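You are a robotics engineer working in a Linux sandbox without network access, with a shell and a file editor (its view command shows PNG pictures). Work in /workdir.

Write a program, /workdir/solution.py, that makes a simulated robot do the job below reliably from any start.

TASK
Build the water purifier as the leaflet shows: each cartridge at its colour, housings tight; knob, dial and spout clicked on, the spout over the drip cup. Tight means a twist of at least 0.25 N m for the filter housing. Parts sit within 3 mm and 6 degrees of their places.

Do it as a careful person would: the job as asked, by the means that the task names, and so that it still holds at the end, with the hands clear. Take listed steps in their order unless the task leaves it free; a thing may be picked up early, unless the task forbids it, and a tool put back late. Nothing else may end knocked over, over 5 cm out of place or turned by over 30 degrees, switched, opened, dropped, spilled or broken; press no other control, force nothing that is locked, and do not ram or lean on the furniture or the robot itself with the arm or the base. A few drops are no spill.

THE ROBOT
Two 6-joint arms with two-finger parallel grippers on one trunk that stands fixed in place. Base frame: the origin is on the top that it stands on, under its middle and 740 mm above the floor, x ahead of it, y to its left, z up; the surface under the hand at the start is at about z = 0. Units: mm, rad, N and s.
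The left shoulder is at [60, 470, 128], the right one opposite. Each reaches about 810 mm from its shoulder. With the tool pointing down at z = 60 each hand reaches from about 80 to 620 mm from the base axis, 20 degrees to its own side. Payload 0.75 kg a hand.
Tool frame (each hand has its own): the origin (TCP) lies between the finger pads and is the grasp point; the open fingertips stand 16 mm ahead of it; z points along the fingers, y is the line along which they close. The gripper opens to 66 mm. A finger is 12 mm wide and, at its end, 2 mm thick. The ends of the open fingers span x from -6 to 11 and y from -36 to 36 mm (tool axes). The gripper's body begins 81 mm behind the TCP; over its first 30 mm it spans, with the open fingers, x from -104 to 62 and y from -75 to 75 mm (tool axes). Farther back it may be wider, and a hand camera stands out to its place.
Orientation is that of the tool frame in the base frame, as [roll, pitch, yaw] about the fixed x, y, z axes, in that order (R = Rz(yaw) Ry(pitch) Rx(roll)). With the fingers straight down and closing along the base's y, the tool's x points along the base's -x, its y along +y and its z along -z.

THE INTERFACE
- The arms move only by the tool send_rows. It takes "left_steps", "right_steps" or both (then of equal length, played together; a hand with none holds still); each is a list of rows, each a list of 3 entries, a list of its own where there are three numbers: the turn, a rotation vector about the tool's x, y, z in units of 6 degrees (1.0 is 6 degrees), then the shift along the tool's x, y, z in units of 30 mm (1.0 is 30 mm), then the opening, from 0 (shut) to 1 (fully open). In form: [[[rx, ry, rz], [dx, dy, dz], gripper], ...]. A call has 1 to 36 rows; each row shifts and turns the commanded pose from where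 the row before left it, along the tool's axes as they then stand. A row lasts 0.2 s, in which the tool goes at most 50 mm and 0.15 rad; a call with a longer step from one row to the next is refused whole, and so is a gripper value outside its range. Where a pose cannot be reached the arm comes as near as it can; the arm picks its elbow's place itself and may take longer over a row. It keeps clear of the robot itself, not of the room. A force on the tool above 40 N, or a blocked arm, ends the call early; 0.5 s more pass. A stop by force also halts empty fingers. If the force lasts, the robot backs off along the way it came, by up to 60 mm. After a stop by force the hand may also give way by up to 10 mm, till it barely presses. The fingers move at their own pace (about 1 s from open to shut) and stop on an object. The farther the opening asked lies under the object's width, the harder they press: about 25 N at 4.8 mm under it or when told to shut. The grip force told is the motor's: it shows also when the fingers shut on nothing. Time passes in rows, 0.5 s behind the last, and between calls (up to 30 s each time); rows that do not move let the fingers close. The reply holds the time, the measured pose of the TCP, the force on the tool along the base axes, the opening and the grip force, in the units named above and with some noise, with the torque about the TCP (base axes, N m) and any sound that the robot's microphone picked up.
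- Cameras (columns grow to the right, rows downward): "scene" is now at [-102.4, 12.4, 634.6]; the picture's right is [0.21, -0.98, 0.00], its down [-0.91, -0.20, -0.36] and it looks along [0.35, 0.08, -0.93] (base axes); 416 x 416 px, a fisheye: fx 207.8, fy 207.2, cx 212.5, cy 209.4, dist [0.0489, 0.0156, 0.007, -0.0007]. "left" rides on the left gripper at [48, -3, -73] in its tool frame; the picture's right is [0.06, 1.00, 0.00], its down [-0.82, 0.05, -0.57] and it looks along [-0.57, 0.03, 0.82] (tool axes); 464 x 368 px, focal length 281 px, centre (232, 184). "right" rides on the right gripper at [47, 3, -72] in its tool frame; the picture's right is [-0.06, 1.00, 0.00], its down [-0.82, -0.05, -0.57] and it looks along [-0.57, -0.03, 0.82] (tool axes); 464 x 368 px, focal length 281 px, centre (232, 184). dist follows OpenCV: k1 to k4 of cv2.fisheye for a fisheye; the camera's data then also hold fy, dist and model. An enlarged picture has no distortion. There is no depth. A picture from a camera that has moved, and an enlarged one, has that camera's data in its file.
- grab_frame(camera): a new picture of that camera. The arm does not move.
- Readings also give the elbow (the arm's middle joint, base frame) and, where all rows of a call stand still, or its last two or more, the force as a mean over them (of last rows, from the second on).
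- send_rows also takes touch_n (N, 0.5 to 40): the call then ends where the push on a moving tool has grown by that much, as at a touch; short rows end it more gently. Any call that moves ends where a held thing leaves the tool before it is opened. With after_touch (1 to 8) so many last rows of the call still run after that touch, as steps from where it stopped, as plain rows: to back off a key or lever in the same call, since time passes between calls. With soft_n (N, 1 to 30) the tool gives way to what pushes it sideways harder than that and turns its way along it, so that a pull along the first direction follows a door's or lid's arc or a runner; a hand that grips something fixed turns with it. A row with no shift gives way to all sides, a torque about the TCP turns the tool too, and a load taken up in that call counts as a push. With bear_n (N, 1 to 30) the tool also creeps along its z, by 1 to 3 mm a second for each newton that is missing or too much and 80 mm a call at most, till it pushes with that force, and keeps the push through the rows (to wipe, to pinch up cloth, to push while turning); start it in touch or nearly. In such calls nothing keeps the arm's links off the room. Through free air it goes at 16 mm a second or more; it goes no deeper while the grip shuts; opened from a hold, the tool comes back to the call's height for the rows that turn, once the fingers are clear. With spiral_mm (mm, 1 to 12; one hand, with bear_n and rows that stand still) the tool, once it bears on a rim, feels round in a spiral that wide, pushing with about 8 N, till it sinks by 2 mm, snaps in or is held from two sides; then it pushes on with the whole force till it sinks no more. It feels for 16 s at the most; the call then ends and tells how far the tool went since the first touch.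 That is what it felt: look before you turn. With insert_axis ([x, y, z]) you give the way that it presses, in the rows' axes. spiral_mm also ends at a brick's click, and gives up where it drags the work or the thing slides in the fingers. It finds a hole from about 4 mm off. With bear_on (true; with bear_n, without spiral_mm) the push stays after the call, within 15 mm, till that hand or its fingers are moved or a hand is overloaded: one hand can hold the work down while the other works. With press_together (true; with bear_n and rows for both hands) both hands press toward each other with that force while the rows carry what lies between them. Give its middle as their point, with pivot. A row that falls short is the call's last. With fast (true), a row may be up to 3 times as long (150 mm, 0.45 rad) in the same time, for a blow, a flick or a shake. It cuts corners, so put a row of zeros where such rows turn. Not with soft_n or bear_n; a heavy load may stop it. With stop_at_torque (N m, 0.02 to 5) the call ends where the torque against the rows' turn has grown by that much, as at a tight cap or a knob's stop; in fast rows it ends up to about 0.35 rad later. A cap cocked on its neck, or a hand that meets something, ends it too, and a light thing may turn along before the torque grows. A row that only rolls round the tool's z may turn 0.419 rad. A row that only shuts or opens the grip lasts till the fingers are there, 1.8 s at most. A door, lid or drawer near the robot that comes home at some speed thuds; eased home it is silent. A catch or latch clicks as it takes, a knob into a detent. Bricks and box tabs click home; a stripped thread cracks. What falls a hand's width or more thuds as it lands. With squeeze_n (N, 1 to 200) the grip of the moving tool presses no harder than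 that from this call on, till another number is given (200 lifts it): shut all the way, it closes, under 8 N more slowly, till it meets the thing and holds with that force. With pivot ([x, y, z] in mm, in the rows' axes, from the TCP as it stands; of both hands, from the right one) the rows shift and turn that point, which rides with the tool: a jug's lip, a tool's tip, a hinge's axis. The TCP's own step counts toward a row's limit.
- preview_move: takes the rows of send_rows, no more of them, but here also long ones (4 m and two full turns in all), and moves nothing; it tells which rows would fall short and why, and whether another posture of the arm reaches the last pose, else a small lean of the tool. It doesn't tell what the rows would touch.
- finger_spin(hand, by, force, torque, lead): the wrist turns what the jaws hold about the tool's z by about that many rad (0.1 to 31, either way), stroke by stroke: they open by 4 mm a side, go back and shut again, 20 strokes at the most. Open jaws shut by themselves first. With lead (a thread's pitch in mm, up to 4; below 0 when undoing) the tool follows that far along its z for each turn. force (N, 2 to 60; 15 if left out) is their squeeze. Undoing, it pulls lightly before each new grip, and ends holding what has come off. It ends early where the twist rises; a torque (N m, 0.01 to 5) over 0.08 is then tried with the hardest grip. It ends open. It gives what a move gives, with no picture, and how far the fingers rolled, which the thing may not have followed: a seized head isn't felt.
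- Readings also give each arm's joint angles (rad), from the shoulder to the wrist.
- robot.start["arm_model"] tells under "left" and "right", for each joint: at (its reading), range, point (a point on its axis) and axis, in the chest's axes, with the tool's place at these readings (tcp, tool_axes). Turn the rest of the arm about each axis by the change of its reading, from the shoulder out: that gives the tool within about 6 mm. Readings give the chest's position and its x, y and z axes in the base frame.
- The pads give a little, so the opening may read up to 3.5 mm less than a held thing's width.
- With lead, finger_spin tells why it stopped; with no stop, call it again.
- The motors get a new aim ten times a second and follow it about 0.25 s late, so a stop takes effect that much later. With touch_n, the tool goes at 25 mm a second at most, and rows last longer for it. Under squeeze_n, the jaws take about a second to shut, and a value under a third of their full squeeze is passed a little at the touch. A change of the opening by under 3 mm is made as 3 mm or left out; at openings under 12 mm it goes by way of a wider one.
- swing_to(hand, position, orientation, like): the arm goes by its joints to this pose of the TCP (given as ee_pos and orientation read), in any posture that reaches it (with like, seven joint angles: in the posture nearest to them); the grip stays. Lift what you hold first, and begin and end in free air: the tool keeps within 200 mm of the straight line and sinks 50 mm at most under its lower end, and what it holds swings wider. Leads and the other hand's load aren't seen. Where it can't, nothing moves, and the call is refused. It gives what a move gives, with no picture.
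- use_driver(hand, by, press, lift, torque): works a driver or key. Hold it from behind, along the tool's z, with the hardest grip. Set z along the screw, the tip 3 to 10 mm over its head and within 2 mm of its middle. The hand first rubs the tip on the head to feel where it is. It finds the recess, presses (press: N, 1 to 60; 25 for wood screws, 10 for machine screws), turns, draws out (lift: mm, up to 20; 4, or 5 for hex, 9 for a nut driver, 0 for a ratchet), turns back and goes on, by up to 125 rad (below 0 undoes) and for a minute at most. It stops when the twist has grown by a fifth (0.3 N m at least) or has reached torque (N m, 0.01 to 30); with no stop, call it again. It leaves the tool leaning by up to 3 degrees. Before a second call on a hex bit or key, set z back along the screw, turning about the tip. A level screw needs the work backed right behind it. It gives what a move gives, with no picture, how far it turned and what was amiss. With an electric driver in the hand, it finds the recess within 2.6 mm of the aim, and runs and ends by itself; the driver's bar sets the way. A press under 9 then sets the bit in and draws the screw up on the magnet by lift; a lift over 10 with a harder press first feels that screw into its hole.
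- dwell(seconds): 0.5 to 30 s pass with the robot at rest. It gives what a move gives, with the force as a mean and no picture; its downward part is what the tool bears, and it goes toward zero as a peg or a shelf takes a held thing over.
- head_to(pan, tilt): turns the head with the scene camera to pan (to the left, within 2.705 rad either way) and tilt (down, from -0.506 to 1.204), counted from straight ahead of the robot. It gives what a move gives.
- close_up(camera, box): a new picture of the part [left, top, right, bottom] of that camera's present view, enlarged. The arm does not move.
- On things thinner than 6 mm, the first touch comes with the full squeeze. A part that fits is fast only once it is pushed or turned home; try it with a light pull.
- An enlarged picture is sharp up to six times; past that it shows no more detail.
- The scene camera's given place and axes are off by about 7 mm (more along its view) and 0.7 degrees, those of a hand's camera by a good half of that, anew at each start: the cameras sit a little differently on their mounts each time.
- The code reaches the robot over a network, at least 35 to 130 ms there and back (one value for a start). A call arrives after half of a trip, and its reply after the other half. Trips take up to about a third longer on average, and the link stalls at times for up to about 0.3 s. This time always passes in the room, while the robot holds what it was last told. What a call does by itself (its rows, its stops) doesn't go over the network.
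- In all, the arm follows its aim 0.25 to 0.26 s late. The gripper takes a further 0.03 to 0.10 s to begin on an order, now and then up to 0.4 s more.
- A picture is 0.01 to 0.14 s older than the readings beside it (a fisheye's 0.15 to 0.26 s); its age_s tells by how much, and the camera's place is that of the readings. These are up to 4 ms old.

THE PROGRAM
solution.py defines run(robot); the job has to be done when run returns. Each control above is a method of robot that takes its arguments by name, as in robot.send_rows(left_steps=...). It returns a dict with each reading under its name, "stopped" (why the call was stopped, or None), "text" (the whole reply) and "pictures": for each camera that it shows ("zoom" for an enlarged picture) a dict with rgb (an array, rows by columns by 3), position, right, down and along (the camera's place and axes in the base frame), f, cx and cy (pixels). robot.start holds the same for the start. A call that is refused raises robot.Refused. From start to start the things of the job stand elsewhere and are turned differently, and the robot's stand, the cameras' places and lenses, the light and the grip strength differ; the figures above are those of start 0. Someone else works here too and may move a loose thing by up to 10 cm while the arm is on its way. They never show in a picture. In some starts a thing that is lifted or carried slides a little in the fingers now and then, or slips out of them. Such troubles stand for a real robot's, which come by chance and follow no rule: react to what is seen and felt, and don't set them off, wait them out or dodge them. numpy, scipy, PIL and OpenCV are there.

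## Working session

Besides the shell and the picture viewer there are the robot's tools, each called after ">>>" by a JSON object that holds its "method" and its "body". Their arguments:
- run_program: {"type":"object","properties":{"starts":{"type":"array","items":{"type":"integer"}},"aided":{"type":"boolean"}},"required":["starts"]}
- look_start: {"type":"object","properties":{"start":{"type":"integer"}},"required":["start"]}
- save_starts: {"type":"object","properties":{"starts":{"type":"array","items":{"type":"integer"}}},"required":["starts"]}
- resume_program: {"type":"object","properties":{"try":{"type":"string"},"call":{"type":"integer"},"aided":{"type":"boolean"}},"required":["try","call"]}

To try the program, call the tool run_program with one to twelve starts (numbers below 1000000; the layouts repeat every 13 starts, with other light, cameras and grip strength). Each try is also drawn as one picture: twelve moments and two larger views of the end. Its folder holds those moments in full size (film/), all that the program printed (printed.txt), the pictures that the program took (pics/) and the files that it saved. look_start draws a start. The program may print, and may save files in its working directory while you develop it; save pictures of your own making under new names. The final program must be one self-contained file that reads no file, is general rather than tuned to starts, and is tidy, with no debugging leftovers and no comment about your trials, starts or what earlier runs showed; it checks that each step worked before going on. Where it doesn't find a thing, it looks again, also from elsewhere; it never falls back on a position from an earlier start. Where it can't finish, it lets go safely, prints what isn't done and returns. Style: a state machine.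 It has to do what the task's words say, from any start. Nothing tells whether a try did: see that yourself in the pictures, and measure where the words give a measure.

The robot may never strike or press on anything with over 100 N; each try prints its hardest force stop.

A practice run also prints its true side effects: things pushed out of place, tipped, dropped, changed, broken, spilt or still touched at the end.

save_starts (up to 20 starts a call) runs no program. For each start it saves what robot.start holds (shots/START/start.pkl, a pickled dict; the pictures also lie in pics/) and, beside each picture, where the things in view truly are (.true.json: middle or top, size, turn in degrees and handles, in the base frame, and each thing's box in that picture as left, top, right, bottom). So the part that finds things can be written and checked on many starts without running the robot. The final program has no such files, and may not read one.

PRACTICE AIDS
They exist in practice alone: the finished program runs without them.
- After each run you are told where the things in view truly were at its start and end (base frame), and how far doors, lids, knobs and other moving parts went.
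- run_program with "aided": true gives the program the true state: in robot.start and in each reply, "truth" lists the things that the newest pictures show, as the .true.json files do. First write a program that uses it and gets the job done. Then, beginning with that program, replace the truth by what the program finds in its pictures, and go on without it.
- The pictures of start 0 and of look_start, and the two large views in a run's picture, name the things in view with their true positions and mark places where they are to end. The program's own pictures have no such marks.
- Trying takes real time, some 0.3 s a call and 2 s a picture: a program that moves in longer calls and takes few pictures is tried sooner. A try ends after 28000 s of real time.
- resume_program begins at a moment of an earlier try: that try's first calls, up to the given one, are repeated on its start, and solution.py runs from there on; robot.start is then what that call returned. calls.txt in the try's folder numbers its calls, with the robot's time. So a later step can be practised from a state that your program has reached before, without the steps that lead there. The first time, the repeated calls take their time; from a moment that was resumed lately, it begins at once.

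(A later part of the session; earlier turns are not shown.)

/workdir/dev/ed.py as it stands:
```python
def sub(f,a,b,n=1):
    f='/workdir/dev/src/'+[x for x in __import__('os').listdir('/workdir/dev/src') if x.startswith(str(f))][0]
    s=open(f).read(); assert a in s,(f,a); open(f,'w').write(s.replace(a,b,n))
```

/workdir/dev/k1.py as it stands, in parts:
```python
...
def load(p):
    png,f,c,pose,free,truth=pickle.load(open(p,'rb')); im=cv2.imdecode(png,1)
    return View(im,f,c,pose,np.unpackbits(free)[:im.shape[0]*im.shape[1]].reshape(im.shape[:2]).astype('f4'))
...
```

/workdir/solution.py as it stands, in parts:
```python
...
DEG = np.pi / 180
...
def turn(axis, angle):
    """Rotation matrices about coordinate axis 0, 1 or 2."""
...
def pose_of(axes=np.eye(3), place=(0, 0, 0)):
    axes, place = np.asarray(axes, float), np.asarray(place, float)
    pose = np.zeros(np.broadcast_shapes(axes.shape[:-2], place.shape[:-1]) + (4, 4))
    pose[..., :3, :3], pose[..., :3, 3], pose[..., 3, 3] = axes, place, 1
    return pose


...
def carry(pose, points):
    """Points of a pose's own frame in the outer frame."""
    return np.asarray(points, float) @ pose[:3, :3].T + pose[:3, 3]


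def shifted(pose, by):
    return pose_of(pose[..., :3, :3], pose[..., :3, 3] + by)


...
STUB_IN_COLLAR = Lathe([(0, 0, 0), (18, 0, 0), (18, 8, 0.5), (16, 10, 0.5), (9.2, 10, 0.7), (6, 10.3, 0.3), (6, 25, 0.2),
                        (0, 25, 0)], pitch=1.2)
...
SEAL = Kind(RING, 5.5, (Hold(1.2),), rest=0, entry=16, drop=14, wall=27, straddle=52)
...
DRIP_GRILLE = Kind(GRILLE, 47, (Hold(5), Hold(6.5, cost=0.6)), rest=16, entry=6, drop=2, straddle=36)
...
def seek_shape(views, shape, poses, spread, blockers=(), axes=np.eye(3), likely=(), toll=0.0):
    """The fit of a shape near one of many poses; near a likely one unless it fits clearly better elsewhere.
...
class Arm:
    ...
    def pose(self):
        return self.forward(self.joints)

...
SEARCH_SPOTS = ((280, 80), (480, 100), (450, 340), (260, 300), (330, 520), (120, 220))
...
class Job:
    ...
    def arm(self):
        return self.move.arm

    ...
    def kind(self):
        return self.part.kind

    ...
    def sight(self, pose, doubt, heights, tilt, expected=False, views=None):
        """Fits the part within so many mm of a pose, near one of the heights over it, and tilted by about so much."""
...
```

```bash
cd /workdir/dev; cat > e.py <<'E'
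from ed import sub
sub(20,"""            wall = carry(pose_of(place=self.centre), turn(2, np.arange(13) * 30 * DEG)[..., 0] * (bore + self.radius) / 2)
""","""            wall = self.centre + turn(2, np.arange(13) * 30 * DEG)[..., 0] * (bore + self.radius) / 2
""")
sub(20,"""(9.2, 10, 0.7), (6, 10.3, 0.3), (6, 25, 0.2),
                        (0, 25, 0)], pitch=1.2)""","""(9.2, 10, 0.7), (6, 10.3, 0.3),
                        (6, 25, 0.2), (0, 25, 0)], pitch=1.2)""")
sub(80,"before the grille is well in. After some tries, it will do.","before the grille is in. After some tries, it will do.")
sub(80,"""            seat = seek_shape(views, STUB_IN_COLLAR, shifted(stub, around), [0.002] * 3 + [3, 3, 0.5], blockers, axes, [stub])
""","""            seat = seek_shape(views, STUB_IN_COLLAR, shifted(stub, around), [0.002] * 3 + [3, 3, 0.5], blockers,
                              axes, [stub])
""")
sub(80,"""        part = self.part
        looks = [(arm, pose[:2, 3], roll, 240) for pose in part.losses[-1:] for arm in self.rig.arms for roll in (1, -1)]
        looks += [(arm, (x, y * arm.sign), 0, 340) for arm in self.rig.arms for x, y in SEARCH_SPOTS]
""","""        part, arms = self.part, self.rig.arms
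        looks = [(arm, pose[:2, 3], roll, 240) for pose in part.losses[-1:] for arm in arms for roll in (1, -1)]
        looks += [(arm, (x, y * arm.sign), 0, 340) for arm in arms for x, y in SEARCH_SPOTS]
""")
sub(80,"""                heights = np.arange(-4, min(self.entry, 16) + 5, 2)
                fit = self.sight(self.goal, 6, heights, 0.11 if self.kind in (SEAL, DRIP_GRILLE) else 0.02, expected=True)
""","""                tilt = 0.11 if self.kind in (SEAL, DRIP_GRILLE) else 0.02
                fit = self.sight(self.goal, 6, np.arange(-4, min(self.entry, 16) + 5, 2), tilt, expected=True)
""")
sub(80,"""            wedged = self.kind.straddle and np.linalg.norm(miss[3:5]) < 4 and fit.pose[2, 2] > (0.95 if self.kind is SEAL else 0.88)
            if amiss and wedged and self.move.tamps < 3:
""","""            cocked = np.linalg.norm(miss[3:5]) < 4 and fit.pose[2, 2] > (0.95 if self.kind is SEAL else 0.88)
            if amiss and cocked and self.kind.straddle and self.move.tamps < 3:
""")
E
python3 e.py; python3 undef.py; python3 build.py final; awk 'length>120{print FILENAME": "FNR": "$0}' /workdir/solution.py; grep -n "say(\|show(\|pickle\|open(\|truth\|#dev\|SPY" /workdir/solution.py; python3 -c "
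import ast,sys
src=open('/workdir/solution.py').read(); ast.parse(src); print(len(src.splitlines()),'lines')"; cat src/60_survey.py; grep -n "#" /workdir/solution.py | grep -v "^[0-9]*:# ---" | cut -c1-150
```

```text
unused ['run']
2916 lines
# ------------------------------------------------------------- head camera

def fisheye_pixels(picture, points):
    c = carry(inverse(camera_pose(picture)), points)
    angle = np.arctan2(np.hypot(c[:, 0], c[:, 1]), c[:, 2])
    bent = angle * np.polyval([*picture["dist"][::-1], 1], angle ** 2)
    return (picture["cx"], picture["cy"]) + unit(c[:, :2]) * bent[:, None] * (picture["f"], picture["fy"])


class HeadCamera:
    """Joins enlarged pictures into one view that looks straight down from the head."""
    area = np.array([(-20.0, -720.0), (720.0, 660.0)])
    tile = 340.0

    def __init__(self, rig):
        self.rig = rig
        self.correction = np.eye(4)
        self.angles = self.wide = None

    def turn_to(self, pan, tilt):
        if (pan, tilt) != self.angles:
            self.rig.take(self.rig.robot.head_to(pan=pan, tilt=tilt))
            self.rig.take(self.rig.robot.dwell(seconds=0.5))
            self.angles, self.wide = (pan, tilt), self.rig.robot.grab_frame(camera="scene")["pictures"]["scene"]

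    def look(self):
        low, high = self.area
        camera = camera_pose(self.wide) @ self.correction
        eye = camera[:3, 3]
        size = np.ceil(high - low).astype(int)[::-1]
        overhead = pose_of(np.array([[0, -1, 0], [-1, 0, 0], [0, 0, -1]]), eye)
        centre = (high - eye[:2])[::-1]
        pixels = grid(np.arange(size[1]) + 0.5, np.arange(size[0]) + 0.5).reshape(size[1], size[0], 2)
        table = np.dstack([high - pixels, np.zeros(size[::-1])]).astype(np.float32)
        total, weights = np.zeros((size[1], size[0], 3), np.float32), np.zeros((size[1], size[0], 1), np.float32)
        counts = np.ceil((high - low) / (self.tile * 1.1)).astype(int)
        half = (high - low) / counts / 2
        middles = low + half * (1 + 2 * grid(*map(np.arange, counts)))
        for middle in middles[np.argsort(np.abs(middles[:, 1]) + 0.01 * middles[:, 0])]:
            corners = np.c_[middle + (half + 25) * grid((-1, 0, 1), (-1, 0, 1)), np.zeros(9)]
            outline = fisheye_pixels(self.wide, corners)
            side = min(np.ptp(outline, axis=0).max(), 300)
            corner = np.clip((outline.min(0) + outline.max(0) - side) / 2, 0, self.wide["rgb"].shape[0] - side)
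            window = np.round(np.r_[corner, corner + side]).astype(int).tolist()
            picture = self.rig.robot.close_up(camera="scene", box=window)["pictures"]["zoom"]
            tile = View(picture["rgb"], picture["f"], (picture["cx"], picture["cy"]), camera)
            spots = tile.project(table)[0].astype(np.float32)
            colours = cv2.remap(tile.rgb, spots - 0.5, None, cv2.INTER_CUBIC).clip(0)
            border = np.minimum(spots, np.subtract(tile.rgb.shape[1::-1], spots)).min(-1, keepdims=True)
            weight = (np.clip(border - 3, 0, 60) ** 2).astype(np.float32)
            shared = (weight[..., 0] > 0) & (weights[..., 0] > 0)
            if shared.sum() > 500:
                colours *= np.median((total[shared] / weights[shared] + 1) / (colours[shared] + 1), axis=0)
            total += colours * weight
            weights += weight
        free = cv2.erode((weights[..., 0] > 0).astype(np.float32), np.ones((7, 7)))
        view = View(total / np.maximum(weights, 1e-6), eye[2], centre, overhead, free)
        for arm in self.rig.arms:
            for points in arm.outline():
                view.cover(points, 4)
        return view


def find_base(view):
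    """The purifier's base in an overhead view, by its likeness to a white slab with labels and heads."""
    cell = 3.0
    grey = cv2.resize(view.rgb.min(2), None, fx=1 / cell, fy=1 / cell, interpolation=cv2.INTER_AREA)
    grey = cv2.copyMakeBorder(grey, 40, 40, 40, 40, cv2.BORDER_CONSTANT, value=float(np.median(grey)))
    spots = -grid(span(62, 1), span(62, 1)) * cell * (1 - DECK / view.eye[2])
    found = []
    for yaw in np.arange(0, 360, 4) * DEG:
        p = spots @ turn(2, yaw)[:2, :2]
        shade = np.where((np.abs(p) < BASE.half).all(1), 1.0, 0.45)
        for head in BASE.heads:
            shade[np.linalg.norm(p - head[:2], axis=1) < 25] = 0.5
        for label in BASE.labels[1:]:
            shade[(np.abs(p - label[:2]) < (33, 8)).all(1)] = 0.2
        near = (np.abs(p) < np.add(BASE.half, 12)).all(1)
        pattern = ((shade - shade[near].mean()) * near).reshape(125, 125).astype(np.float32)
        likeness = cv2.matchTemplate(grey, pattern, cv2.TM_CCORR)
        row, column = np.unravel_index(likeness.argmax(), likeness.shape)
        ray = view.rays((np.array([column, row]) + 62.5 - 40) * cell)
        place = view.eye + ray * (DECK - view.eye[2]) / ray[2] - DECK * UP
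        found.append((likeness.max(), pose_of(turn(2, yaw), place)))
    found.sort(key=lambda item: -item[0])
    fits = [fit_shape([view], BASE, pose, [0.015, 0.015, 0.1, 20, 20, 8], 9) for _, pose in found[:8]]
    return max(fits, key=lambda fit: fit.found * fit.visible)


def level(pose, height=0.0):
    return pose_of(turn(2, heading(pose)), (*pose[:2, 3], height))


# ------------------------------------------------------------- calibration

class Calibration:
    """Finds the offsets of the joints and the cameras' true places from sightings of the
    purifier's base and of the fingers."""
    arm_spread = np.array([0.02, 0.006, 0.006, 0.06, 0.04, 0.06, 0.007, 0.007, 0.007, 4, 4, 6, 4, 2.5, 1.5])
    head_spread = np.array([0.012, 0.012, 0.012, 7, 7, 10])
    slack = np.array([0.003, 0.003, 0.003, 0.5, 0.5, 0.5])

    def __init__(self, arms, head, view, fit):
        self.arms, self.head = arms, head
        self.head_camera = camera_pose(head.wide)
        self.sightings = []
        self.first_base = self.base = level(fit.pose)
        self.state = np.zeros(39)
        self.add(None, None, self.head_camera @ head.correction, fit)

    def add(self, arm, joints, camera, fit):
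        """Notes a fit: of the base, or of the fingers if an arm but no joints are given."""
        lever = np.eye(6)
        lever[3:, :3] = -np.cross(np.eye(3), fit.pose[:3, 3] - carry(camera, UP * 150))
        doubt = np.linalg.inv(fit.information / 4 + np.diag([1, 1, 1, 1e-4, 1e-4, 1e-4]))
        if joints is not None:
            doubt += lever @ np.diag(self.slack ** 2) @ lever.T
        whiten = np.linalg.inv(np.linalg.cholesky(doubt))
        self.sightings.append((arm, joints, camera, fit.pose, whiten))

    def apply(self, state):
        for i, arm in enumerate(self.arms):
            x = state[15 * i:15 * i + 15] * self.arm_spread
            arm.offsets, arm.mount, arm.shoulder = x[:6], nudged(arm.told_mount, x[6:12]), arm.told_shoulder + x[12:]
        self.head.correction = inverse(self.head_camera) @ nudged(self.head_camera, state[30:36] * self.head_spread)
        self.base = nudged(self.first_base, np.r_[0, 0, state[36] * 0.1, state[37:] * 40, 0])

    def misses(self, state):
        self.apply(state)
        misses = [state]
        for arm, joints, camera, seen, whiten in self.sightings:
            if arm is None:
                relative = inverse(self.head_camera @ self.head.correction) @ self.base
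            elif joints is None:
                relative = inverse(arm.mount)
            else:
                relative = inverse(arm.forward(joints + arm.offsets) @ arm.mount) @ self.base
            miss = whiten @ step_between(seen, camera @ relative)
            misses.append(miss / (1 + miss @ miss / 40) ** 0.3)
        return np.concatenate(misses)

    def solve(self):
        self.state = least_squares(self.misses, self.state, max_nfev=12).x
        self.apply(self.state)

    def see_fingers(self, arm):
        picture = arm.rig.robot.grab_frame(camera=arm.side)["pictures"][arm.side]
        view = View(picture["rgb"], picture["f"], (picture["cx"], picture["cy"]), arm.mount)
        fingers = Fingers(arm.opening)
        guesses = pose_of(place=grid(span(14, 1.5), span(12, 1.5), span(18, 2)))
        fits = [fit_shape([view], fingers, pose, [0.007] * 3 + [6] * 3, 3, expected=np.eye(4))
                for pose in best_poses(view, fingers, guesses, 2.0, 3, 3)]
        fit = max(fits, key=lambda fit: fit.found)
        if fit.found > 0.7:
            self.add(arm, None, view.pose, fit)
        return fit.found > 0.7

    def see_base(self, arm, doubt):
        """Looks at the base from where the arm is; doubt is how far off (rad) the camera may point."""
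        view = arm.look()
        turns = grid(span(doubt, 0.015), span(doubt, 0.015), span(doubt, 0.035)) @ view.pose[:3, :3].T
        about = pose_of(place=view.eye - 60 * view.pose[:3, 2])
        guesses = about @ pose_of(rotation(turns)) @ inverse(about) @ self.base
        fits = [fit_shape([view], BASE, pose, [0.1] * 3 + [20] * 3, 7)
                for pose in best_poses(view, BASE, guesses, 2.0, 3, 6)]
        fit = max(fits, key=lambda fit: fit.found * fit.visible)
        good = fit.found > 0.6 and fit.visible > 0.25
        if good:
            self.add(arm, arm.read_joints, view.pose, fit)
            self.solve()
        return good


155:# A shape tells the edges that an eye sees of it, as rows of
156:# (x, y, z, direction along the edge, direction out of the edge's dark side, weight, kind).
252:        if np.linalg.norm(eye) < 500:  # from farther off the wall's two edges run into one
263:SPIGOT = Lathe([(0, 10.3, -1), (6, 10.3, -1), (6, 23.5, -1), (0, 23.5, -1)], pitch=0.8)  # what the collar leaves bare
432:SPOUT_LOOSE = pose_of(turn(1, 5 * DEG), (-1.5, 0, -0.8))  # how it sags when it is let go on its stub
434:RIBS = 14.0  # the height at which the rings lie on their board
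444:    height: float      # over its foot, where the pads meet its axis
445:    past: float = 0.0  # how far the fingertips reach beyond that point
447:    sides: int = 1     # from how many sides, evenly spread
448:    out: float = 0.0   # how far that point lies off the axis, which makes for a poor push
455:    width: float  # between the fingers
457:    rest: float   # height of its foot over the deck when it is home
458:    entry: float  # how far above that it first meets what it goes on
459:    drop: float = 0.0  # how far over its rest it is let go
460:    wall: float = 0.0  # radius at which it is taken by its wall
461:    straddle: float = 0.0  # the opening with which the fingertips come to push it home
463:    long: bool = False  # whether the hand that holds it sees too little of it
477:# Colours, as the ranges of lightness and of blueness against the table.
487:# Wider ranges for a part that has fallen: it may lie in the shade, show a dull side or mirror the base.
497:    seat: np.ndarray         # where it belongs, in the frame of the purifier's base
498:    pose: np.ndarray = None  # where it is, if that is known
499:    home: bool = False       # whether it is on its seat
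500:    done: bool = False       # whether it is also fast there
501:    losses: tuple = ()       # the poses from which it has gone missing since it was last lifted
502:    leads: tuple = ()        # the poses at which it has been made out since it went missing
503:    rivals: tuple = ()       # other poses that would explain the picture in which it has been made out
504:    fallen: bool = False     # whether it has ever gone missing
505:    tried: tuple = ()        # the tool's poses at the grasps that have failed since it was last lifted
506:    turned: float = 0.0      # how far it has been screwed on
680:    found: float = 0.0    # the share of its visible edges that were found there
681:    outline: float = 0.0  # the same for its outline alone
682:    worst: float = 0.0    # the same for the direction of edges in which the fewest were found
683:    visible: float = 0.0  # the share of its edges that is visible
803:WAIST_LIMIT = 1.37  # about here the shoulder meets the trunk
806:PINCH = np.array([3.0, 0.0, 16.0])  # the middle between the fingertips, in the tool's frame
807:TIP_POINTS, FINGER_POINTS = 24, 84  # so many of the hand's points lie on the fingertips and on the fingers
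808:# By how much (rad) each joint stays behind its aim.
811:STIFFNESS = np.array([43, 265, 227, 78, 37, 10.4]) * 1000  # of the joints, in N mm / rad
861:    # kinematics
934:    # readings
960:    # motion
1095:    # pictures
1145:BACK_OFF = 60.0  # along the fingers, before a grasp and after a release
1146:HOVER = 10.0  # under a part that waits over its place
1147:LIFT = 25.0  # off the table
1148:HOOK_TILTS = 13 * DEG, 7 * DEG  # of a ring, as it is dipped over its head and as it is let go
1149:CRAMPED = 4.0  # what a stance loses if the hand barely clears what is around
1150:FOLDED = 140.0  # nearer than this to its shoulder's axis, a hand may meet its own arm
1323:SPIN_STEP = 7.5 * DEG  # between the tool's poses along a screwing stroke
1325:LOOSE = 62.0  # the opening at which the fingers go back round a housing
1326:DETOUR = 0.4  # the merit that a stop on the way costs
1381:        self.stands = {}  # the poses of the rings' board and of the spout's block
1434:        if kind is SWAN_NECK and entry and not letting_go:  # if it turns in the fingers, the arm needs reach to spare
1516:        upright = way[3][2, 2] > 0.9  # then it is better cramped than laid on its side, where it may roll away
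1765:# The scores that are needed to believe that a part lies in some way.
1853:        self.telling = np.ones_like(view.free)  # how much a pixel's colour tells of a loose thing
2031:MOST_STARTS, MOST_TRIES = 10, 30  # a try is a plan or a setback with one part
2032:THREAD = 2 * np.pi * BOWL.drop / PITCH  # how far a housing turns till it meets its ring
2033:TWIST = 0.55  # N m at the wrist, which leaves the housing's share well over what is asked
2034:# The pushes for a click: downward, and away from the shoulder to free what friction holds.
2040:# The hands' views of the base for the calibration: lean, roll, distance and place along the base.
2052:        self.last_survey = None  # the head's picture from before a part went missing
2054:        self.grip = None  # the held part's pose in the tool's frame
2055:        self.bias = np.eye(4)  # from where the base is to where the working hand finds it
2074:    # moving about
2194:    # looking and feeling
2337:        if shape is SPOUT:  # its thin outline tells little of how far off it is
2352:        faint = self.kind is BOWL and self.bench.entry(part, part.pose)  # its cartridge shows through
2412:    # states: getting ready
2444:    # states: fetching a part
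2514:            if self.part.pose is not None:  # it may have been mistaken
2570:    # states: putting it on
2579:        spare = min(self.kind.shape.height / 4, 25)  # a tall part may hang lower than it did
2651:        if kind is DRIP_GRILLE:  # the fingertips meet the cup's rim, and would wedge if they pressed on it
2686:            elif self.kind is SWAN_NECK and self.clicked():  # from above, which shows whether it is over the cup
2735:        else:  # the high side is pressed down, and drawn off the cup's rim
2742:    # states: screwing a housing tight
2834:    # states: when something has gone wrong
```

```bash
cd /workdir/dev; cp -r src src_v14; cp /workdir/solution.py final_v14.py; ls STOP 2>/dev/null
```

```text
(no output)
```

>>> {"method": "run_program", "body": {"starts": [101,102,103,104,105,106,107,108,109,110]}}

```text
start 101: the program ran to its end; ended at 1688 s after 1066 calls; force stops 0; side effects: none; picture: runs/061_start101/film.png
truly, at the start (base frame, mm): purifier base middle [305.0, 68.0, 28.0], turned -3.0 degrees; sealing ring middle [462.0, 265.0, 17.0], turned -77.0 degrees; sediment cartridge middle [375.0, -313.0, 48.0], turned -88.0 degrees; sealing ring middle [442.0, 353.0, 17.0], turned -77.0 degrees; carbon cartridge middle [326.0, -443.0, 48.0], turned -117.0 degrees; sealing ring middle [422.0, 441.0, 17.0], turned -77.0 degrees; membrane cartridge middle [371.0, -222.0, 48.0], turned 86.0 degrees; spout collar middle [253.0, 446.0, 5.0], turned -11.0 degrees; drip cup middle [203.0, -216.0, 11.0], turned -138.0 degrees; drip grille middle [299.0, 204.0, 5.0], turned 65.0 degrees; filter housing middle [500.0, -178.0, 29.0], turned 170.0 degrees; filter housing middle [488.0, -312.0, 29.0], turned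 -92.0 degrees; filter housing middle [496.0, -487.0, 29.0], turned -178.0 degrees; swan-neck spout middle [363.0, -109.0, 73.0], turned -97.0 degrees; flow knob middle [314.0, -228.0, 10.0], turned 9.0 degrees; month dial middle [68.0, -322.0, 7.0], turned -11.0 degrees
truly, at the end (base frame, mm): purifier base middle [305.0, 67.0, 28.0], turned -3.0 degrees; sealing ring middle [277.0, 104.0, 29.0], turned -125.0 degrees; sediment cartridge middle [193.0, 108.0, 90.0], turned -113.0 degrees; carbon cartridge middle [276.0, 103.0, 90.0], turned 19.0 degrees; sealing ring middle [361.0, 98.0, 29.0], turned -121.0 degrees; membrane cartridge middle [361.0, 98.0, 90.0], turned 156.0 degrees; spout collar middle [434.0, 94.0, 31.0], turned 31.0 degrees; drip cup middle [426.0, 24.0, 37.0], turned -134.0 degrees; drip grille middle [427.0, 24.0, 47.0], turned 126.0 degrees; filter housing middle [360.0, 98.0, 87.0], turned -15.0 degrees; filter housing middle [276.0, 103.0, 87.0], turned 89.0 degrees; filter housing middle [193.0, 108.0, 87.0], turned -143.0 degrees; swan-neck spout middle [430.0, 63.0, 99.0], turned -7.0 degrees; flow knob middle [352.0, 21.0, 39.0], turned 33.0 degrees; month dial middle [188.0, 30.0, 36.0], turned -115.0 degrees; ribbed board middle [442.0, 353.0, 7.0], turned -77.0 degrees
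setback: the filter housing 3 is not where it was
setback: the right arm was stopped: stopped in row 6 (right hand): the held thing left the tool; the commanded pose is now the measured one
setback: the drip grille does not sit right
setback: no hand can bring the drip grille to its place
the purifier is built

start 102: the program ran to its end; ended at 1479 s after 924 calls; force stops 0; side effects: none; picture: runs/061_start102/film.png
truly, at the start (base frame, mm): purifier base middle [357.0, -3.0, 28.0], turned -100.0 degrees; sealing ring middle [373.0, 223.0, 17.0], turned -86.0 degrees; sediment cartridge middle [171.0, -320.0, 48.0], turned -119.0 degrees; sealing ring middle [366.0, 313.0, 17.0], turned -86.0 degrees; carbon cartridge middle [195.0, -393.0, 48.0], turned 96.0 degrees; sealing ring middle [359.0, 402.0, 17.0], turned -86.0 degrees; membrane cartridge middle [297.0, -301.0, 48.0], turned 77.0 degrees; spout collar middle [203.0, 188.0, 5.0], turned -73.0 degrees; drip cup middle [251.0, -479.0, 11.0], turned 59.0 degrees; drip grille middle [277.0, 401.0, 5.0], turned 119.0 degrees; filter housing middle [462.0, -251.0, 29.0], turned 178.0 degrees; filter housing middle [370.0, -317.0, 29.0], turned 87.0 degrees; filter housing middle [480.0, -406.0, 29.0], turned 159.0 degrees; swan-neck spout middle [260.0, -231.0, 73.0], turned -89.0 degrees; flow knob middle [131.0, -218.0, 10.0], turned -12.0 degrees; month dial middle [143.0, -122.0, 7.0], turned -100.0 degrees
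truly, at the end (base frame, mm): purifier base middle [356.0, -4.0, 28.0], turned -100.0 degrees; sealing ring middle [380.0, -62.0, 29.0], turned -66.0 degrees; sediment cartridge middle [408.0, 103.0, 90.0], turned 53.0 degrees; sealing ring middle [395.0, 21.0, 29.0], turned -115.0 degrees; carbon cartridge middle [394.0, 21.0, 90.0], turned -30.0 degrees; membrane cartridge middle [380.0, -61.0, 90.0], turned 49.0 degrees; spout collar middle [368.0, -134.0, 31.0], turned -47.0 degrees; drip cup middle [300.0, -119.0, 37.0], turned 104.0 degrees; drip grille middle [300.0, -119.0, 47.0], turned -124.0 degrees; filter housing middle [409.0, 104.0, 87.0], turned 17.0 degrees; filter housing middle [380.0, -62.0, 87.0], turned 113.0 degrees; filter housing middle [395.0, 21.0, 87.0], turned 101.0 degrees; swan-neck spout middle [337.0, -128.0, 99.0], turned -103.0 degrees; flow knob middle [304.0, -45.0, 39.0], turned -124.0 degrees; month dial middle [332.0, 117.0, 36.0], turned 136.0 degrees; ribbed board middle [366.0, 313.0, 7.0], turned -86.0 degrees
setback: the sealing ring 3 does not sit right
the purifier is built

start 103: the program ran to its end; ended at 1768 s after 1068 calls; force stops 0; side effects: none; picture: runs/061_start103/film.png
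truly, at the start (base frame, mm): purifier base middle [424.0, -43.0, 28.0], turned 98.0 degrees; sealing ring middle [274.0, 148.0, 17.0], turned -87.0 degrees; sediment cartridge middle [299.0, -483.0, 48.0], turned -101.0 degrees; sealing ring middle [269.0, 238.0, 17.0], turned -87.0 degrees; carbon cartridge middle [311.0, -578.0, 48.0], turned -4.0 degrees; sealing ring middle [264.0, 328.0, 17.0], turned -87.0 degrees; membrane cartridge middle [314.0, -375.0, 48.0], turned 105.0 degrees; spout collar middle [180.0, 143.0, 5.0], turned 23.0 degrees; drip cup middle [164.0, -221.0, 11.0], turned 129.0 degrees; drip grille middle [357.0, 350.0, 5.0], turned 14.0 degrees; filter housing middle [475.0, -279.0, 29.0], turned -10.0 degrees; filter housing middle [427.0, -392.0, 57.0], turned -115.0 degrees; filter housing middle [573.0, -452.0, 29.0], turned -19.0 degrees; swan-neck spout middle [326.0, -274.0, 73.0], turned -90.0 degrees; flow knob middle [282.0, -130.0, 10.0], turned 156.0 degrees; month dial middle [394.0, -515.0, 7.0], turned 173.0 degrees
truly, at the end (base frame, mm): purifier base middle [424.0, -43.0, 28.0], turned 98.0 degrees; sealing ring middle [382.0, 4.0, 29.0], turned -80.0 degrees; sediment cartridge middle [406.0, -162.0, 90.0], turned -57.0 degrees; sealing ring middle [395.0, -79.0, 29.0], turned -80.0 degrees; carbon cartridge middle [395.0, -78.0, 90.0], turned 69.0 degrees; membrane cartridge middle [383.0, 5.0, 90.0], turned 142.0 degrees; spout collar middle [372.0, 78.0, 31.0], turned 77.0 degrees; drip cup middle [441.0, 83.0, 37.0], turned 168.0 degrees; drip grille middle [442.0, 83.0, 47.0], turned 45.0 degrees; filter housing middle [383.0, 5.0, 87.0], turned 107.0 degrees; filter housing middle [395.0, -78.0, 87.0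], turned 67.0 degrees; filter housing middle [407.0, -162.0, 87.0], turned 108.0 degrees; swan-neck spout middle [403.0, 81.0, 99.0], turned 95.0 degrees; flow knob middle [460.0, 12.0, 39.0], turned 102.0 degrees; month dial middle [484.0, -150.0, 36.0], turned 132.0 degrees; peg block middle [347.0, -275.0, 14.0], turned -91.0 degrees
setback: the sealing ring 2 does not sit right
setback: the drip cup does not go on
the purifier is built

start 104: the program ran to its end; ended at 1538 s after 967 calls; force stops 0; side effects: none; picture: runs/061_start104/film.png
truly, at the start (base frame, mm): purifier base middle [273.0, 33.0, 28.0], turned 156.0 degrees; sealing ring middle [377.0, 315.0, 17.0], turned -79.0 degrees; sediment cartridge middle [318.0, -372.0, 48.0], turned -26.0 degrees; sealing ring middle [360.0, 403.0, 17.0], turned -79.0 degrees; carbon cartridge middle [261.0, -470.0, 48.0], turned -103.0 degrees; sealing ring middle [343.0, 492.0, 17.0], turned -79.0 degrees; membrane cartridge middle [395.0, -259.0, 48.0], turned 60.0 degrees; spout collar middle [248.0, 264.0, 5.0], turned -68.0 degrees; drip cup middle [196.0, -228.0, 11.0], turned 112.0 degrees; drip grille middle [494.0, 448.0, 5.0], turned -50.0 degrees; filter housing middle [464.0, -160.0, 29.0], turned -14.0 degrees; filter housing middle [493.0, -298.0, 57.0], turned -85.0 degrees; filter housing middle [445.0, -403.0, 29.0], turned -160.0 degrees; swan-neck spout middle [313.0, -147.0, 73.0], turned -104.0 degrees; flow knob middle [80.0, -260.0, 10.0], turned 38.0 degrees; month dial middle [193.0, -303.0, 7.0], turned 97.0 degrees
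truly, at the end (base frame, mm): purifier base middle [272.0, 34.0, 28.0], turned 156.0 degrees; sediment cartridge middle [364.0, -45.0, 90.0], turned 4.0 degrees; sealing ring middle [210.0, 25.0, 29.0], turned -80.0 degrees; carbon cartridge middle [287.0, -10.0, 90.0], turned -44.0 degrees; sealing ring middle [287.0, -11.0, 29.0], turned 169.0 degrees; membrane cartridge middle [210.0, 24.0, 90.0], turned -8.0 degrees; spout collar middle [143.0, 54.0, 31.0], turned 39.0 degrees; drip cup middle [174.0, 117.0, 37.0], turned -19.0 degrees; drip grille middle [174.0, 118.0, 47.0], turned -171.0 degrees; filter housing middle [210.0, 24.0, 87.0], turned -165.0 degrees; filter housing middle [287.0, -10.0, 87.0], turned 165.0 degrees; filter housing middle [363.0, -45.0, 87.0], turned 127.0 degrees; swan-neck spout middle [155.0, 83.0, 99.0], turned 156.0 degrees; flow knob middle [246.0, 94.0, 39.0], turned -120.0 degrees; month dial middle [395.0, 26.0, 36.0], turned 56.0 degrees; ribbed board middle [360.0, 403.0, 7.0], turned -79.0 degrees
setback: the base has been shifted
setback: the base has been shifted
the purifier is built

start 105: the program ran to its end; ended at 1973 s after 1050 calls; force stops 0; side effects: none; picture: runs/061_start105/film.png
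truly, at the start (base frame, mm): purifier base middle [243.0, -9.0, 28.0], turned 87.0 degrees; sealing ring middle [394.0, 170.0, 17.0], turned -93.0 degrees; sediment cartridge middle [324.0, -387.0, 48.0], turned -77.0 degrees; sealing ring middle [399.0, 260.0, 17.0], turned -93.0 degrees; carbon cartridge middle [311.0, -448.0, 48.0], turned -93.0 degrees; sealing ring middle [405.0, 350.0, 17.0], turned -93.0 degrees; membrane cartridge middle [344.0, -317.0, 48.0], turned 93.0 degrees; spout collar middle [487.0, -50.0, 5.0], turned 112.0 degrees; drip cup middle [196.0, -439.0, 11.0], turned 104.0 degrees; drip grille middle [504.0, 209.0, 5.0], turned -167.0 degrees; filter housing middle [457.0, -195.0, 29.0], turned 67.0 degrees; filter housing middle [453.0, -311.0, 29.0], turned 4.0 degrees; filter housing middle [415.0, -480.0, 29.0], turned 157.0 degrees; swan-neck spout middle [291.0, -237.0, 73.0], turned -80.0 degrees; flow knob middle [476.0, -382.0, 10.0], turned 127.0 degrees; month dial middle [126.0, -290.0, 7.0], turned 80.0 degrees
truly, at the end (base frame, mm): purifier base middle [242.0, -4.0, 28.0], turned 87.0 degrees; sediment cartridge middle [203.0, -117.0, 90.0], turned -67.0 degrees; carbon cartridge middle [207.0, -33.0, 90.0], turned -27.0 degrees; sealing ring middle [211.0, 51.0, 29.0], turned 64.0 degrees; membrane cartridge middle [211.0, 51.0, 90.0], turned -169.0 degrees; spout collar middle [216.0, 124.0, 31.0], turned 96.0 degrees; drip cup middle [285.0, 117.0, 37.0], turned 41.0 degrees; drip grille middle [284.0, 118.0, 47.0], turned -136.0 degrees; filter housing middle [211.0, 51.0, 87.0], turned -75.0 degrees; filter housing middle [202.0, -117.0, 87.0], turned 138.0 degrees; filter housing middle [207.0, -33.0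, 87.0], turned 97.0 degrees; swan-neck spout middle [246.0, 121.0, 99.0], turned 84.0 degrees; flow knob middle [289.0, 42.0, 39.0], turned 86.0 degrees; month dial middle [280.0, -121.0, 36.0], turned 51.0 degrees; ribbed board middle [399.0, 260.0, 7.0], turned -93.0 degrees; peg block middle [314.0, -235.0, 14.0], turned -80.0 degrees
setback: the sealing ring 1 is not in the fingers
setback: the filter housing 3 does not take the thread
setback: the left arm was stopped: stopped in row 6 (left hand): the force on the tool changed by as much as was asked; the commanded pose now lies on the row's line, as far along as the tool got
setback: the month dial is not where it was
the purifier is built

start 106: the program ran to its end; ended at 1480 s after 909 calls; force stops 0; side effects: none; picture: runs/061_start106/film.png
truly, at the start (base frame, mm): purifier base middle [301.0, -6.0, 28.0], turned -94.0 degrees; sealing ring middle [339.0, 240.0, 17.0], turned -92.0 degrees; sediment cartridge middle [306.0, -378.0, 48.0], turned -127.0 degrees; sealing ring middle [343.0, 330.0, 17.0], turned -92.0 degrees; carbon cartridge middle [278.0, -508.0, 48.0], turned -112.0 degrees; membrane cartridge middle [378.0, -318.0, 48.0], turned 9.0 degrees; spout collar middle [437.0, 26.0, 5.0], turned 36.0 degrees; drip cup middle [158.0, -49.0, 11.0], turned -156.0 degrees; drip grille middle [160.0, 108.0, 5.0], turned -17.0 degrees; filter housing middle [368.0, -227.0, 57.0], turned -88.0 degrees; filter housing middle [486.0, -342.0, 29.0], turned 0.0 degrees; filter housing middle [524.0, -465.0, 29.0], turned 176.0 degrees; swan-neck spout middle [210.0, -223.0, 73.0], turned -97.0 degrees; flow knob middle [335.0, -463.0, 10.0], turned -86.0 degrees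; month dial middle [85.0, -239.0, 7.0], turned -165.0 degrees; leaflet middle [597.0, -43.0, 133.0], turned -94.0 degrees
truly, at the end (base frame, mm): purifier base middle [301.0, -6.0, 28.0], turned -94.0 degrees; sealing ring middle [331.0, -61.0, 29.0], turned -132.0 degrees; sediment cartridge middle [343.0, 106.0, 90.0], turned 111.0 degrees; carbon cartridge middle [337.0, 22.0, 90.0], turned -169.0 degrees; sealing ring middle [337.0, 22.0, 29.0], turned -136.0 degrees; membrane cartridge middle [331.0, -61.0, 90.0], turned 2.0 degrees; spout collar middle [326.0, -135.0, 31.0], turned 69.0 degrees; drip cup middle [256.0, -126.0, 37.0], turned 140.0 degrees; drip grille middle [256.0, -126.0, 47.0], turned -98.0 degrees; filter housing middle [337.0, 23.0, 87.0], turned 105.0 degrees; filter housing middle [331.0, -61.0, 87.0], turned 104.0 degrees; filter housing middle [343.0, 106.0, 87.0], turned 64.0 degrees; swan-neck spout middle [295.0, -132.0, 99.0], turned -96.0 degrees; flow knob middle [254.0, -51.0, 39.0], turned 125.0 degrees; month dial middle [266.0, 112.0, 36.0], turned 75.0 degrees; ribbed board middle [342.0, 329.0, 7.0], turned -92.0 degrees
setback: the drip cup is not in the fingers
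setback: the drip cup is not where it was
the purifier is built

start 107: the program ran to its end; ended at 1429 s after 904 calls; force stops 0; side effects: none; picture: runs/061_start107/film.png
truly, at the start (base frame, mm): purifier base middle [274.0, 54.0, 28.0], turned 13.0 degrees; sealing ring middle [379.0, 265.0, 17.0], turned -90.0 degrees; sediment cartridge middle [352.0, -361.0, 48.0], turned 20.0 degrees; sealing ring middle [379.0, 355.0, 17.0], turned -90.0 degrees; carbon cartridge middle [291.0, -442.0, 48.0], turned -13.0 degrees; sealing ring middle [379.0, 445.0, 17.0], turned -90.0 degrees; membrane cartridge middle [299.0, -238.0, 48.0], turned -74.0 degrees; spout collar middle [483.0, 302.0, 5.0], turned -143.0 degrees; drip cup middle [582.0, -276.0, 11.0], turned 93.0 degrees; drip grille middle [171.0, 277.0, 5.0], turned -36.0 degrees; filter housing middle [476.0, -173.0, 29.0], turned -42.0 degrees; filter housing middle [423.0, -277.0, 57.0], turned -80.0 degrees; filter housing middle [454.0, -461.0, 29.0], turned -131.0 degrees; swan-neck spout middle [329.0, -147.0, 73.0], turned -103.0 degrees; flow knob middle [502.0, 19.0, 10.0], turned -160.0 degrees; month dial middle [127.0, -276.0, 7.0], turned 83.0 degrees
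truly, at the end (base frame, mm): purifier base middle [274.0, 54.0, 28.0], turned 13.0 degrees; sediment cartridge middle [155.0, 61.0, 90.0], turned 28.0 degrees; sealing ring middle [237.0, 80.0, 29.0], turned -82.0 degrees; carbon cartridge middle [237.0, 79.0, 90.0], turned -60.0 degrees; sealing ring middle [319.0, 99.0, 29.0], turned -140.0 degrees; membrane cartridge middle [318.0, 98.0, 90.0], turned -20.0 degrees; spout collar middle [390.0, 116.0, 31.0], turned -54.0 degrees; drip cup middle [402.0, 47.0, 37.0], turned 158.0 degrees; drip grille middle [402.0, 47.0, 47.0], turned -50.0 degrees; filter housing middle [318.0, 99.0, 87.0], turned 86.0 degrees; filter housing middle [236.0, 80.0, 87.0], turned 168.0 degrees; filter housing middle [155.0, 61.0, 87.0], turned 134.0 degrees; swan-neck spout middle [399.0, 86.0, 99.0], turned 16.0 degrees; flow knob middle [332.0, 22.0, 39.0], turned -101.0 degrees; month dial middle [172.0, -15.0, 36.0], turned 13.0 degrees; ribbed board middle [379.0, 355.0, 7.0], turned -90.0 degrees
setback: the spout does not sit right
the purifier is built

start 108: the program ran to its end; ended at 1506 s after 922 calls; force stops 0; side effects: none; picture: runs/061_start108/film.png
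truly, at the start (base frame, mm): purifier base middle [368.0, -38.0, 28.0], turned -89.0 degrees; sealing ring middle [353.0, 227.0, 17.0], turned -79.0 degrees; sediment cartridge middle [333.0, -438.0, 48.0], turned -56.0 degrees; sealing ring middle [336.0, 315.0, 17.0], turned -79.0 degrees; carbon cartridge middle [370.0, -507.0, 48.0], turned -167.0 degrees; sealing ring middle [319.0, 404.0, 17.0], turned -79.0 degrees; membrane cartridge middle [347.0, -369.0, 48.0], turned -92.0 degrees; spout collar middle [227.0, 102.0, 5.0], turned 127.0 degrees; drip cup middle [171.0, -83.0, 11.0], turned 148.0 degrees; drip grille middle [448.0, 306.0, 5.0], turned 99.0 degrees; filter housing middle [582.0, -209.0, 29.0], turned -19.0 degrees; filter housing middle [448.0, -290.0, 29.0], turned -119.0 degrees; filter housing middle [478.0, -428.0, 57.0], turned -86.0 degrees; swan-neck spout middle [270.0, -289.0, 73.0], turned -93.0 degrees; flow knob middle [243.0, -137.0, 10.0], turned 95.0 degrees; month dial middle [134.0, -207.0, 7.0], turned 164.0 degrees
truly, at the end (base frame, mm): purifier base middle [367.0, -38.0, 28.0], turned -88.0 degrees; sealing ring middle [402.0, -90.0, 29.0], turned -130.0 degrees; sediment cartridge middle [398.0, 78.0, 90.0], turned -95.0 degrees; sealing ring middle [400.0, -6.0, 29.0], turned -114.0 degrees; carbon cartridge middle [400.0, -6.0, 90.0], turned -105.0 degrees; membrane cartridge middle [402.0, -90.0, 90.0], turned -63.0 degrees; spout collar middle [405.0, -164.0, 31.0], turned 113.0 degrees; drip cup middle [335.0, -162.0, 37.0], turned 18.0 degrees; drip grille middle [336.0, -162.0, 47.0], turned -28.0 degrees; filter housing middle [403.0, -90.0, 87.0], turned 155.0 degrees; filter housing middle [398.0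, 78.0, 87.0], turned 71.0 degrees; filter housing middle [400.0, -6.0, 87.0], turned 130.0 degrees; swan-neck spout middle [374.0, -164.0, 99.0], turned -89.0 degrees; flow knob middle [325.0, -88.0, 39.0], turned -37.0 degrees; month dial middle [320.0, 76.0, 36.0], turned 33.0 degrees; ribbed board middle [336.0, 315.0, 7.0], turned -79.0 degrees
setback: the filter housing 3 is not where it was
the purifier is built

start 109: the program ran to its end; ended at 1531 s after 987 calls; force stops 0; side effects: none; picture: runs/061_start109/film.png
truly, at the start (base frame, mm): purifier base middle [401.0, -55.0, 28.0], turned -103.0 degrees; sealing ring middle [362.0, 173.0, 17.0], turned -90.0 degrees; sediment cartridge middle [377.0, -386.0, 48.0], turned -158.0 degrees; sealing ring middle [362.0, 263.0, 17.0], turned -90.0 degrees; carbon cartridge middle [348.0, -519.0, 48.0], turned -57.0 degrees; sealing ring middle [361.0, 353.0, 17.0], turned -90.0 degrees; membrane cartridge middle [426.0, -316.0, 48.0], turned -80.0 degrees; spout collar middle [189.0, 72.0, 5.0], turned 56.0 degrees; drip cup middle [198.0, -135.0, 11.0], turned -42.0 degrees; drip grille middle [600.0, 370.0, 5.0], turned -138.0 degrees; filter housing middle [535.0, -316.0, 29.0], turned -65.0 degrees; filter housing middle [501.0, -413.0, 29.0], turned 177.0 degrees; filter housing middle [487.0, -531.0, 29.0], turned -98.0 degrees; swan-neck spout middle [326.0, -274.0, 73.0], turned -90.0 degrees; flow knob middle [205.0, -48.0, 10.0], turned 6.0 degrees; month dial middle [237.0, -250.0, 7.0], turned 8.0 degrees
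truly, at the end (base frame, mm): purifier base middle [400.0, -55.0, 28.0], turned -103.0 degrees; sealing ring middle [422.0, -115.0, 29.0], turned -29.0 degrees; sediment cartridge middle [460.0, 49.0, 90.0], turned -26.0 degrees; sealing ring middle [441.0, -33.0, 29.0], turned 176.0 degrees; carbon cartridge middle [440.0, -33.0, 90.0], turned 3.0 degrees; sealing ring middle [460.0, 48.0, 29.0], turned -114.0 degrees; membrane cartridge middle [422.0, -115.0, 90.0], turned -64.0 degrees; spout collar middle [405.0, -186.0, 31.0], turned 12.0 degrees; drip cup middle [338.0, -167.0, 37.0], turned -135.0 degrees; drip grille middle [338.0, -167.0, 47.0], turned -155.0 degrees; filter housing middle [421.0, -115.0, 87.0], turned 117.0 degrees; filter housing middle [460.0, 49.0, 87.0], turned 62.0 degrees; filter housing middle [441.0, -33.0, 87.0], turned 45.0 degrees; swan-neck spout middle [375.0, -180.0, 99.0], turned -104.0 degrees; flow knob middle [346.0, -93.0, 39.0], turned 162.0 degrees; month dial middle [384.0, 67.0, 36.0], turned 112.0 degrees
setback: the sediment cartridge has slid in the fingers
setback: the right arm was stopped: stopped in row 3 (right hand): the force on the tool changed by as much as was asked; the commanded pose now lies on the row's line, as far along as the tool got
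setback: the right arm was stopped: stopped in row 3 (right hand): the force on the tool changed by as much as was asked; the commanded pose now lies on the row's line, as far along as the tool got
the purifier is built

start 110: the program ran to its end; ended at 1709 s after 1106 calls; force stops 0; side effects: none; picture: runs/061_start110/film.png
truly, at the start (base frame, mm): purifier base middle [387.0, -44.0, 28.0], turned -82.0 degrees; sealing ring middle [392.0, 214.0, 17.0], turned -85.0 degrees; sediment cartridge middle [337.0, -382.0, 48.0], turned 146.0 degrees; sealing ring middle [384.0, 304.0, 17.0], turned -85.0 degrees; carbon cartridge middle [254.0, -598.0, 48.0], turned -47.0 degrees; sealing ring middle [376.0, 394.0, 17.0], turned -85.0 degrees; membrane cartridge middle [273.0, -380.0, 48.0], turned -94.0 degrees; spout collar middle [174.0, 41.0, 5.0], turned 81.0 degrees; drip cup middle [565.0, -440.0, 11.0], turned -61.0 degrees; drip grille middle [177.0, 168.0, 5.0], turned 68.0 degrees; filter housing middle [535.0, -332.0, 29.0], turned -180.0 degrees; filter housing middle [419.0, -380.0, 29.0], turned 82.0 degrees; filter housing middle [365.0, -561.0, 29.0], turned 51.0 degrees; swan-neck spout middle [228.0, -272.0, 73.0], turned -85.0 degrees; flow knob middle [197.0, -358.0, 10.0], turned 136.0 degrees; month dial middle [217.0, -85.0, 7.0], turned 123.0 degrees
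truly, at the end (base frame, mm): purifier base middle [386.0, -44.0, 28.0], turned -82.0 degrees; sealing ring middle [427.0, -91.0, 29.0], turned 149.0 degrees; sediment cartridge middle [403.0, 74.0, 90.0], turned 39.0 degrees; sealing ring middle [415.0, -8.0, 29.0], turned -111.0 degrees; carbon cartridge middle [415.0, -9.0, 90.0], turned 16.0 degrees; membrane cartridge middle [428.0, -92.0, 90.0], turned -65.0 degrees; spout collar middle [438.0, -165.0, 31.0], turned 63.0 degrees; drip cup middle [368.0, -170.0, 37.0], turned 17.0 degrees; drip grille middle [368.0, -170.0, 47.0], turned -104.0 degrees; filter housing middle [403.0, 75.0, 87.0], turned -73.0 degrees; filter housing middle [427.0, -92.0, 87.0], turned -115.0 degrees; filter housing middle [415.0, -8.0, 87.0], turned 69.0 degrees; swan-neck spout middle [407.0, -169.0, 99.0], turned -83.0 degrees; flow knob middle [349.0, -99.0, 39.0], turned -15.0 degrees; month dial middle [326.0, 64.0, 36.0], turned 64.0 degrees; ribbed board middle [383.0, 304.0, 7.0], turned -85.0 degrees
setback: the right arm was stopped: stopped in row 11 (right hand): the held thing left the tool; the commanded pose is now the measured one
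setback: the drip cup is not in the fingers
setback: the drip cup is not where it was
the purifier is built
```

```bash
cd /workdir/runs/061_start107; ls | head -20; ls film; cat printed.txt; cmp /workdir/solution.py /workdir/dev/final_v14.py && echo same; ls /workdir/shots/0/ /workdir/shots/0/pics 2>/dev/null | head -20; python3 - <<'E'
import json,glob
for f in glob.glob('/workdir/shots/0/pics/*scene*.true.json')[:1]:
    d=json.load(open(f)); 
    for t in (d if isinstance(d,list) else d.get('things',d)):
        if 'spout' in str(t) or 'base' in str(t): print(t)
E
```

```text
calls.txt
film
film.png
pics
printed.txt
solution.py
00_0s.png
01_41s.png
02_109s.png
03_165s.png
04_233s.png
05_330s.png
06_508s.png
07_711s.png
08_878s.png
09_1029s.png
10_1270s.png
11_1429s.png
setback: the spout does not sit right
the purifier is built
same
/workdir/shots/0/:
pics
start.pkl

/workdir/shots/0/pics:
000_left.json
000_left.png
000_left.true.json
000_right.json
000_right.png
000_right.true.json
000_scene.json
000_scene.png
000_scene.true.json
{'name': 'purifier base', 'centre': [273.0, 33.0, 28.0], 'size': [324.0, 150.0, 56.0], 'yaw': 156.0, 'tilt': 0, 'foot_top_z': [0.0, 56.0], 'box': [183, 135, 270, 222]}
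{'name': 'spout collar', 'centre': [248.0, 264.0, 5.0], 'size': [36.0, 36.0, 10.0], 'yaw': -68.0, 'tilt': 0, 'foot_top_z': [0.0, 10.0], 'box': [160, 165, 170, 175]}
{'name': 'swan-neck spout', 'centre': [313.0, -147.0, 73.0], 'size': [22.0, 84.0, 125.0], 'yaw': -104.0, 'tilt': 4, 'foot_top_z': [8.0, 138.0], 'box': [279, 150, 293, 173]}
```

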